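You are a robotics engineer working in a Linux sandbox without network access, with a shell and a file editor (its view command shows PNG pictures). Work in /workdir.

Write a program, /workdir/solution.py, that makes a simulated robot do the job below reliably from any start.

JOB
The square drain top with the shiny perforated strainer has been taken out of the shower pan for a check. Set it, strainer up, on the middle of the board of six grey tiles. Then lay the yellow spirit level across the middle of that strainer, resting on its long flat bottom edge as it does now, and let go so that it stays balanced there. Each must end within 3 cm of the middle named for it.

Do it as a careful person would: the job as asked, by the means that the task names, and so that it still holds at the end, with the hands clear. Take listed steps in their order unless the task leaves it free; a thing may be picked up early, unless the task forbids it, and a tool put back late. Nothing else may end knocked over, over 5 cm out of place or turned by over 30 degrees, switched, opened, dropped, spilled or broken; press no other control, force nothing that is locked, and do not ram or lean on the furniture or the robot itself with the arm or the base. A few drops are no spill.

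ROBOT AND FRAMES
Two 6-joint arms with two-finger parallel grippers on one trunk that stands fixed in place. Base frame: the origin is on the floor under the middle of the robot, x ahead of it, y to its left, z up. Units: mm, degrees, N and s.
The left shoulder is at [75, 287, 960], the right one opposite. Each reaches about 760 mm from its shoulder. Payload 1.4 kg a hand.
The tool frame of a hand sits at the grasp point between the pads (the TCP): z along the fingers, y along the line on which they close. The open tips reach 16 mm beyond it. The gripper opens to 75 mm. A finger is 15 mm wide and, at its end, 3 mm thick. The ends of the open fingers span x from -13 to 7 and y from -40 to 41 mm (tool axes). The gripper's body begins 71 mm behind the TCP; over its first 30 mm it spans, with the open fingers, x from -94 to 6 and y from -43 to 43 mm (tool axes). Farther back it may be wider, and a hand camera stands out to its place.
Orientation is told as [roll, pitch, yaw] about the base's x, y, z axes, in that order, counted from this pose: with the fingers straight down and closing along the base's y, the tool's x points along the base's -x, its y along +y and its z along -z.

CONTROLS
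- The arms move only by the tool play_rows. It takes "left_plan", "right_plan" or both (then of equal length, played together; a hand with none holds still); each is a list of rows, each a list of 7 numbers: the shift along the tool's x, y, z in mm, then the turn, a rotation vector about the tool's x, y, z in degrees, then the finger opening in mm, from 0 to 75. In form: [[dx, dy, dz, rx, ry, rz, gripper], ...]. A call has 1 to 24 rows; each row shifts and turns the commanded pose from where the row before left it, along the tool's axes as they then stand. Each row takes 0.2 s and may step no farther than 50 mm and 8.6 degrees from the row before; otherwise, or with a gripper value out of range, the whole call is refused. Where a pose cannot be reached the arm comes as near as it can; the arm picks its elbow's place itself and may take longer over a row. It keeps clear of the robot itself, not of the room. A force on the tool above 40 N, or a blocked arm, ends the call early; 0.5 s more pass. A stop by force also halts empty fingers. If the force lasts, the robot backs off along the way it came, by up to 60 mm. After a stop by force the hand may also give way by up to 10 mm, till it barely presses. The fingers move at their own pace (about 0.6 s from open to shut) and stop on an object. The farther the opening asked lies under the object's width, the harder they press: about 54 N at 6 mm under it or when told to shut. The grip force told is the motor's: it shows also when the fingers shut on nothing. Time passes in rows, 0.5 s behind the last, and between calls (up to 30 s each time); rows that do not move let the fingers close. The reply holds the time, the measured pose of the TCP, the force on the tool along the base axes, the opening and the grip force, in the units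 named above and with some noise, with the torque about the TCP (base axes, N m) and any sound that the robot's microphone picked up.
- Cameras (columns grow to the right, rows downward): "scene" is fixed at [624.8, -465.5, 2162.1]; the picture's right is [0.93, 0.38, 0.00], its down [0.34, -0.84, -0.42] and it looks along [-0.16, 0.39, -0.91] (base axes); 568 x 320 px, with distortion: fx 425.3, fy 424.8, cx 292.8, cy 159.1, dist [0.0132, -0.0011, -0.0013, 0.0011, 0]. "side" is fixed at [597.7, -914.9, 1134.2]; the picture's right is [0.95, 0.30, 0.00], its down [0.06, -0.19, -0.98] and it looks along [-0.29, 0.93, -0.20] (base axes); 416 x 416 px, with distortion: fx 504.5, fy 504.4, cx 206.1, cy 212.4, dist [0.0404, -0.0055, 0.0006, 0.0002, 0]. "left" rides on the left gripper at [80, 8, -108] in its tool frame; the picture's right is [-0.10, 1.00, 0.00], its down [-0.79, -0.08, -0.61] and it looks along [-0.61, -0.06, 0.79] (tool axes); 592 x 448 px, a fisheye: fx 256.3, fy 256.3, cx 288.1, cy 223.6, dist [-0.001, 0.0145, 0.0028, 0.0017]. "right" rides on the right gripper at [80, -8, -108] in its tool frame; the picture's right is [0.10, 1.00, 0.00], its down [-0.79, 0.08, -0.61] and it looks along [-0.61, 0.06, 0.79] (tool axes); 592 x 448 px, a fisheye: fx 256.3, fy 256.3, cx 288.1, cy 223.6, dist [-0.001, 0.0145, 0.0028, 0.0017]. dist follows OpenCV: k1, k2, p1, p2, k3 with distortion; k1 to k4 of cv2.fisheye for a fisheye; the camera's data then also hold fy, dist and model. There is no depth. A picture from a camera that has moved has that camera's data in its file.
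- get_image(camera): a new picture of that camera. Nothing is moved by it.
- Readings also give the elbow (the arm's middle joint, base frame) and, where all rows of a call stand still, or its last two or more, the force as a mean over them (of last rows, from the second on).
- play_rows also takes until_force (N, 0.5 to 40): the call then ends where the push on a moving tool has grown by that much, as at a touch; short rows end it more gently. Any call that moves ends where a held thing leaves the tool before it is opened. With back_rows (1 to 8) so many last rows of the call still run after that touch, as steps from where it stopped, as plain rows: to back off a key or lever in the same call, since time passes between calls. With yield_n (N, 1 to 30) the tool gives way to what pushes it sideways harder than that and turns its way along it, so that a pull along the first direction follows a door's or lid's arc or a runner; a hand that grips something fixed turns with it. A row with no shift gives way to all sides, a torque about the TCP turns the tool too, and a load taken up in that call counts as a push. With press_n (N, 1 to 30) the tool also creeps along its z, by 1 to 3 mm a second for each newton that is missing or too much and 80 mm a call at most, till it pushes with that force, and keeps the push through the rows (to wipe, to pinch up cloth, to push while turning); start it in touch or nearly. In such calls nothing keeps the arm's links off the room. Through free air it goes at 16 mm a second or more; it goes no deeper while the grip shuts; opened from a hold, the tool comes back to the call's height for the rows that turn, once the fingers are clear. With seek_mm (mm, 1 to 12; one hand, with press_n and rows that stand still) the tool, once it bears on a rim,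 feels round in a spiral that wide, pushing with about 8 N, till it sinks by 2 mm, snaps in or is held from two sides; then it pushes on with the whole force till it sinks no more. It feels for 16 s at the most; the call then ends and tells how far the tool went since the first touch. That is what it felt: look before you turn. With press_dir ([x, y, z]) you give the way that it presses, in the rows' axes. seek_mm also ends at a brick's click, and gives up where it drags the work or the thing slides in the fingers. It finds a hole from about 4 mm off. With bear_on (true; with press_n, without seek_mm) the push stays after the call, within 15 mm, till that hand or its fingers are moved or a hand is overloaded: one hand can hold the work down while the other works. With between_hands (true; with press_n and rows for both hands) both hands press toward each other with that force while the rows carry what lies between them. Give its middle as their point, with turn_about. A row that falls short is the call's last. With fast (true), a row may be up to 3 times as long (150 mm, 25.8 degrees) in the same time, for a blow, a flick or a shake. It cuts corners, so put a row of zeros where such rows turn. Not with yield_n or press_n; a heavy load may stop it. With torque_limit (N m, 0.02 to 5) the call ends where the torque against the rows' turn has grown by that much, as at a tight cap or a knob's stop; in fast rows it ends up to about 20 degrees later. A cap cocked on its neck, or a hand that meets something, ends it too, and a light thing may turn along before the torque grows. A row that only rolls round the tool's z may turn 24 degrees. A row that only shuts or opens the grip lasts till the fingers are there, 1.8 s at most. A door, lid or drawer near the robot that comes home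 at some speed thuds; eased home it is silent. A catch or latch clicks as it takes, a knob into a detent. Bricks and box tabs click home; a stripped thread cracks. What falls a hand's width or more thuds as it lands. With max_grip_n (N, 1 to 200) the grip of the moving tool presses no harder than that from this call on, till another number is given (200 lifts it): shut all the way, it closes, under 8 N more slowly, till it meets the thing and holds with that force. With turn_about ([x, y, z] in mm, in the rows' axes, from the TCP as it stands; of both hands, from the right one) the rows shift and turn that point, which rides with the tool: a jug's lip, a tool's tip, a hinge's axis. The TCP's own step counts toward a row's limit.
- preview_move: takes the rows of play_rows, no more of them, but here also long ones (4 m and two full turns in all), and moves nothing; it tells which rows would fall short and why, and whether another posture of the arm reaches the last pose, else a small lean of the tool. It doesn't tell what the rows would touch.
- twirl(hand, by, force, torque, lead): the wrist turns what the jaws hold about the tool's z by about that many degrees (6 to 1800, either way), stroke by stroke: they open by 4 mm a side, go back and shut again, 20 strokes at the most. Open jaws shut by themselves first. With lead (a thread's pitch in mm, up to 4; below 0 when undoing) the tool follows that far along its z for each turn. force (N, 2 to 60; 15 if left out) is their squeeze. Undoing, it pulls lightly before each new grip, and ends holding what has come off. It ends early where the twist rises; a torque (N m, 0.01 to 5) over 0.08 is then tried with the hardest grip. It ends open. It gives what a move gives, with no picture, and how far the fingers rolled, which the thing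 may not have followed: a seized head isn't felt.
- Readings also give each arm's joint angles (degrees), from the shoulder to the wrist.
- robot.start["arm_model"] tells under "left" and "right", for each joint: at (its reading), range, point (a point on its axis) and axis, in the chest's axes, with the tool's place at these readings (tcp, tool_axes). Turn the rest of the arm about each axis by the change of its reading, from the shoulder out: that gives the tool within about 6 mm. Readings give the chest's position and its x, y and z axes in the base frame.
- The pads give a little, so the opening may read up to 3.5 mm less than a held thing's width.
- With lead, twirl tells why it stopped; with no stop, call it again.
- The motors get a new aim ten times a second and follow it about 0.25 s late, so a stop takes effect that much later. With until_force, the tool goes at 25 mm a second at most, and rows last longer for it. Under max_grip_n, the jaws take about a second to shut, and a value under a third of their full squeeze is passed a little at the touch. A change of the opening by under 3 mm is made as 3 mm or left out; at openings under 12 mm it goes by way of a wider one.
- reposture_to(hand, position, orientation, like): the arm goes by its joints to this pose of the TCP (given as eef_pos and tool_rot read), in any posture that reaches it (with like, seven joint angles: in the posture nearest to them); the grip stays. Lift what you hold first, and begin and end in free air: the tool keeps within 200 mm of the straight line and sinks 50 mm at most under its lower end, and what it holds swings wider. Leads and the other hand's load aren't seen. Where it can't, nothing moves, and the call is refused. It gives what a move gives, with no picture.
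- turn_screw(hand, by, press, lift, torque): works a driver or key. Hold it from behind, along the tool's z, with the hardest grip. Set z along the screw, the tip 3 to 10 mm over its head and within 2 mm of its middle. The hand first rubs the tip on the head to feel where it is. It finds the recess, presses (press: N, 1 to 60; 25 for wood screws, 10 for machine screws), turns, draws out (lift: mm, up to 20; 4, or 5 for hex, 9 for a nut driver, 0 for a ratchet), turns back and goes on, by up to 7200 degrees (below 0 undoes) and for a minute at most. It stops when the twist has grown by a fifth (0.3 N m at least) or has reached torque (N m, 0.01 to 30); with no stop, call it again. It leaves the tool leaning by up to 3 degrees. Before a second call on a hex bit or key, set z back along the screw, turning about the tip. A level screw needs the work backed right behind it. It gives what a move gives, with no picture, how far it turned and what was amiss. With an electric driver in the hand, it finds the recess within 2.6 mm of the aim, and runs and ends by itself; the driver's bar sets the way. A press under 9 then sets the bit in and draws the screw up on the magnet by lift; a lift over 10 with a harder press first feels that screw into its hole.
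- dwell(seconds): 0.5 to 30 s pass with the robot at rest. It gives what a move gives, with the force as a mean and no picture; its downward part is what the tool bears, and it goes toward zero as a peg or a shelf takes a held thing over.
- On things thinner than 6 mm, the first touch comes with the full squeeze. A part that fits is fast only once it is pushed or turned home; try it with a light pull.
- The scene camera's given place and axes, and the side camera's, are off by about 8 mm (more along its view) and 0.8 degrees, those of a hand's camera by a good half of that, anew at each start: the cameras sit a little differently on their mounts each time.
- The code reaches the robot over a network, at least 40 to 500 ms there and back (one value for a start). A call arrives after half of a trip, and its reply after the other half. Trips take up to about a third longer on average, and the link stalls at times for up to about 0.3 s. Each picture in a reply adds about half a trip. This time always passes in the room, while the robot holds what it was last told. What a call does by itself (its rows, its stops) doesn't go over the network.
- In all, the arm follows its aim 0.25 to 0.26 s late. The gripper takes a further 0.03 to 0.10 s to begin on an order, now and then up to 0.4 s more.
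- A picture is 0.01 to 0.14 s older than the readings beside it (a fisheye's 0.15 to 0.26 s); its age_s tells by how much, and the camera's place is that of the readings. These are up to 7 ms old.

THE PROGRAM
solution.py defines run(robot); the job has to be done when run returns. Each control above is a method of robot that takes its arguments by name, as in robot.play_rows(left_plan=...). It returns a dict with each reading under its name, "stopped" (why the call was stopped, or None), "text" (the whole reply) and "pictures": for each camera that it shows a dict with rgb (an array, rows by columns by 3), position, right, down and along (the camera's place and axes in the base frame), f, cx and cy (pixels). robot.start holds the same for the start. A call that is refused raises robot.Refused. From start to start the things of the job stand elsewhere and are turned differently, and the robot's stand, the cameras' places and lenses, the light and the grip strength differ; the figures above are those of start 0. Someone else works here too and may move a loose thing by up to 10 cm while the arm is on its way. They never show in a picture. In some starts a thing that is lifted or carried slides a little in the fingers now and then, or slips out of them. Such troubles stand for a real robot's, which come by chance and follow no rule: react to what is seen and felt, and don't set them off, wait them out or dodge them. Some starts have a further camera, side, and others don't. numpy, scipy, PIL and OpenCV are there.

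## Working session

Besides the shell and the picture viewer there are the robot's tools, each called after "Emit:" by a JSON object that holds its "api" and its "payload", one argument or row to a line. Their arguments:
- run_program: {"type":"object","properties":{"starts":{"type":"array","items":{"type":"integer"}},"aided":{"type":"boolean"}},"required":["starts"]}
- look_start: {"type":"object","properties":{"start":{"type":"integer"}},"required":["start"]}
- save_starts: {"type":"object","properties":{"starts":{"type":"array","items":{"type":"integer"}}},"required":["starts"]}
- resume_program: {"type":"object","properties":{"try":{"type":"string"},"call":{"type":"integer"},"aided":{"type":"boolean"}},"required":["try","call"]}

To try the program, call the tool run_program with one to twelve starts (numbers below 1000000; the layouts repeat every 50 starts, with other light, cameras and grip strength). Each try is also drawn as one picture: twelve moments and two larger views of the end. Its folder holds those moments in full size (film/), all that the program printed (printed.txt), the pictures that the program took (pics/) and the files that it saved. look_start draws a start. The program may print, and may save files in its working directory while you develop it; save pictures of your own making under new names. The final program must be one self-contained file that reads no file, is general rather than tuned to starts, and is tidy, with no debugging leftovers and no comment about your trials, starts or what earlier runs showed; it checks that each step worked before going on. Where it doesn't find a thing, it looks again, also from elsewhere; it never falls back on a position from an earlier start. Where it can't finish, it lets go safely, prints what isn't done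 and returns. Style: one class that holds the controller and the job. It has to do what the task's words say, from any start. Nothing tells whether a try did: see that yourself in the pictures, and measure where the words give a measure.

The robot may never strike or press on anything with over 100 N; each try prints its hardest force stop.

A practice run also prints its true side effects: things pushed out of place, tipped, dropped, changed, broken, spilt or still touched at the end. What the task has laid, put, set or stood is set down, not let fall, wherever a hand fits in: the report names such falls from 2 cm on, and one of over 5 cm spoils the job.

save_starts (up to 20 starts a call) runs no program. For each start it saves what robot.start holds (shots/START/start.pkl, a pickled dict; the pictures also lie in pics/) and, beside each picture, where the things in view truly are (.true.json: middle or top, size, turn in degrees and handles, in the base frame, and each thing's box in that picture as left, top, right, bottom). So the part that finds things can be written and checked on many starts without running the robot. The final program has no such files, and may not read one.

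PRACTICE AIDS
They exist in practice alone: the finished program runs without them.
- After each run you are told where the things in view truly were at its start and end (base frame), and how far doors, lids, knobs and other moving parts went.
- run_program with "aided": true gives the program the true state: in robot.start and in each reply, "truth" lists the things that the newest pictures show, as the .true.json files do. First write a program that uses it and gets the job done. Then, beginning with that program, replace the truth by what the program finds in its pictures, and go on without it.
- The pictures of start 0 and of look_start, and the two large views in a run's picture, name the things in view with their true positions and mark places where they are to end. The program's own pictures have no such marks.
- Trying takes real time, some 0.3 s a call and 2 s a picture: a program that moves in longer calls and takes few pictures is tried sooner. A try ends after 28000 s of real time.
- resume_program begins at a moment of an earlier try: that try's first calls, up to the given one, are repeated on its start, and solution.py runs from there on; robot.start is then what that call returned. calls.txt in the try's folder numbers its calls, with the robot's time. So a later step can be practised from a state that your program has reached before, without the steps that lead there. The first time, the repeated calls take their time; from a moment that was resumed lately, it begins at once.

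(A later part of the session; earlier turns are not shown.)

View /workdir/tmp/ends.png

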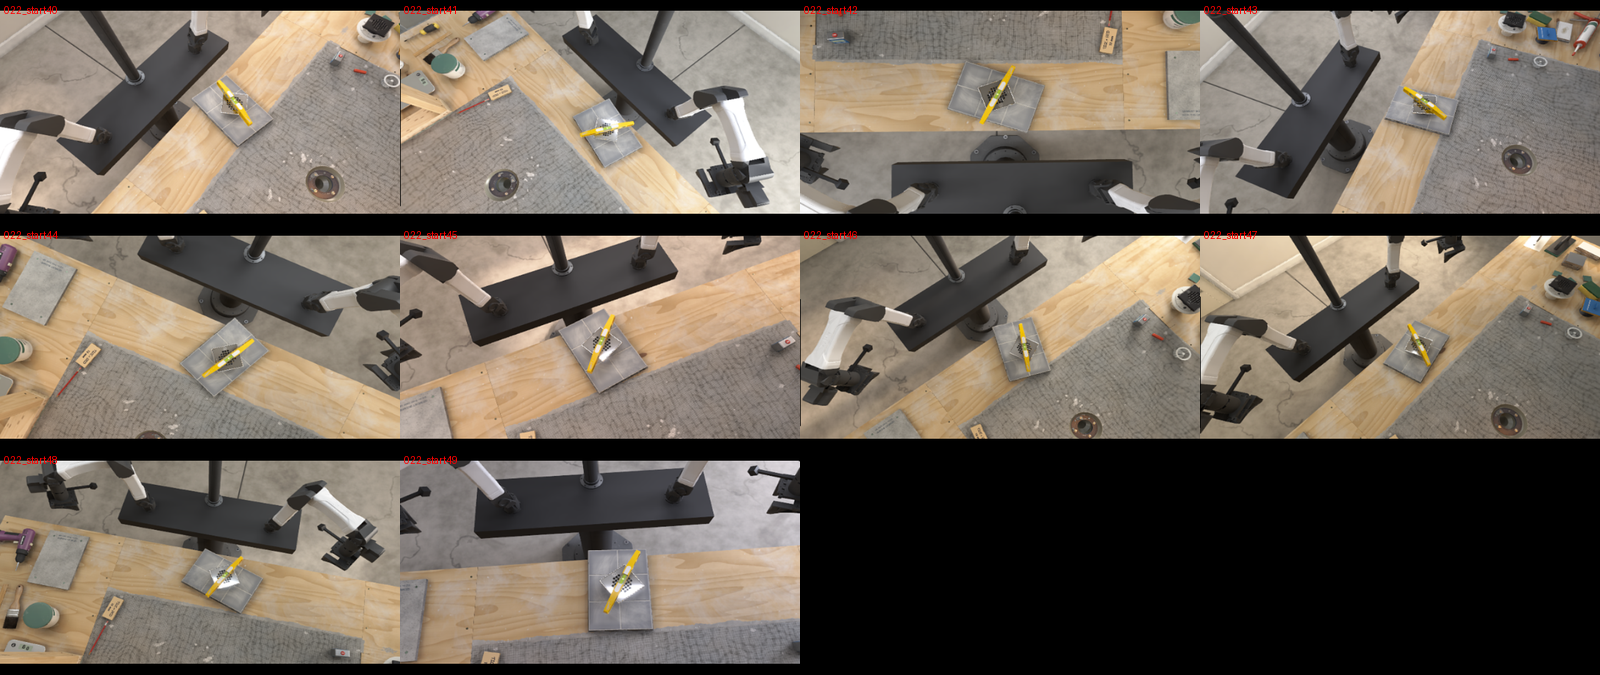

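View /workdir/runs/022_start48/film.png

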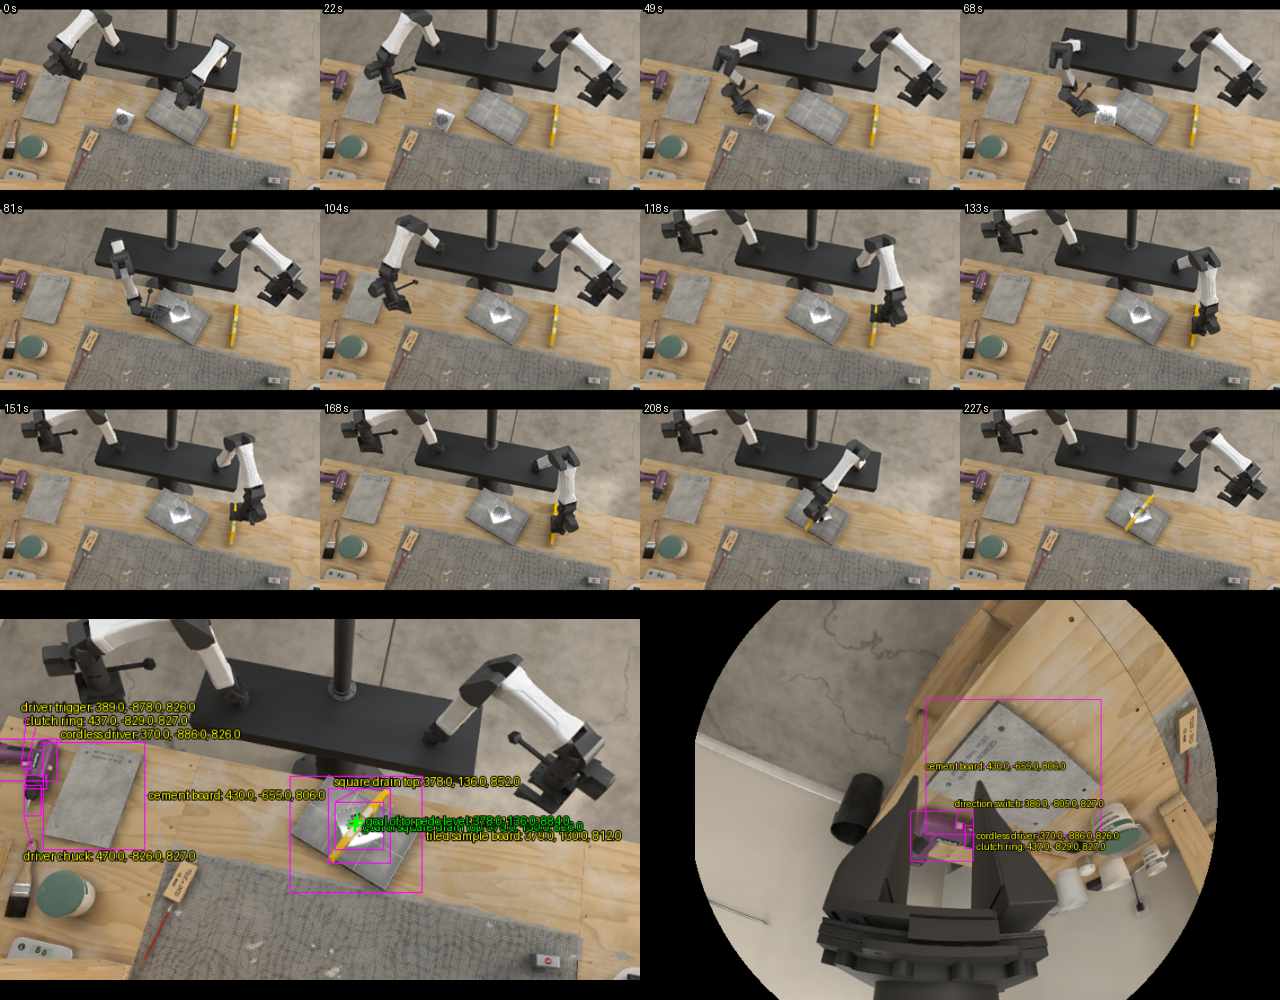

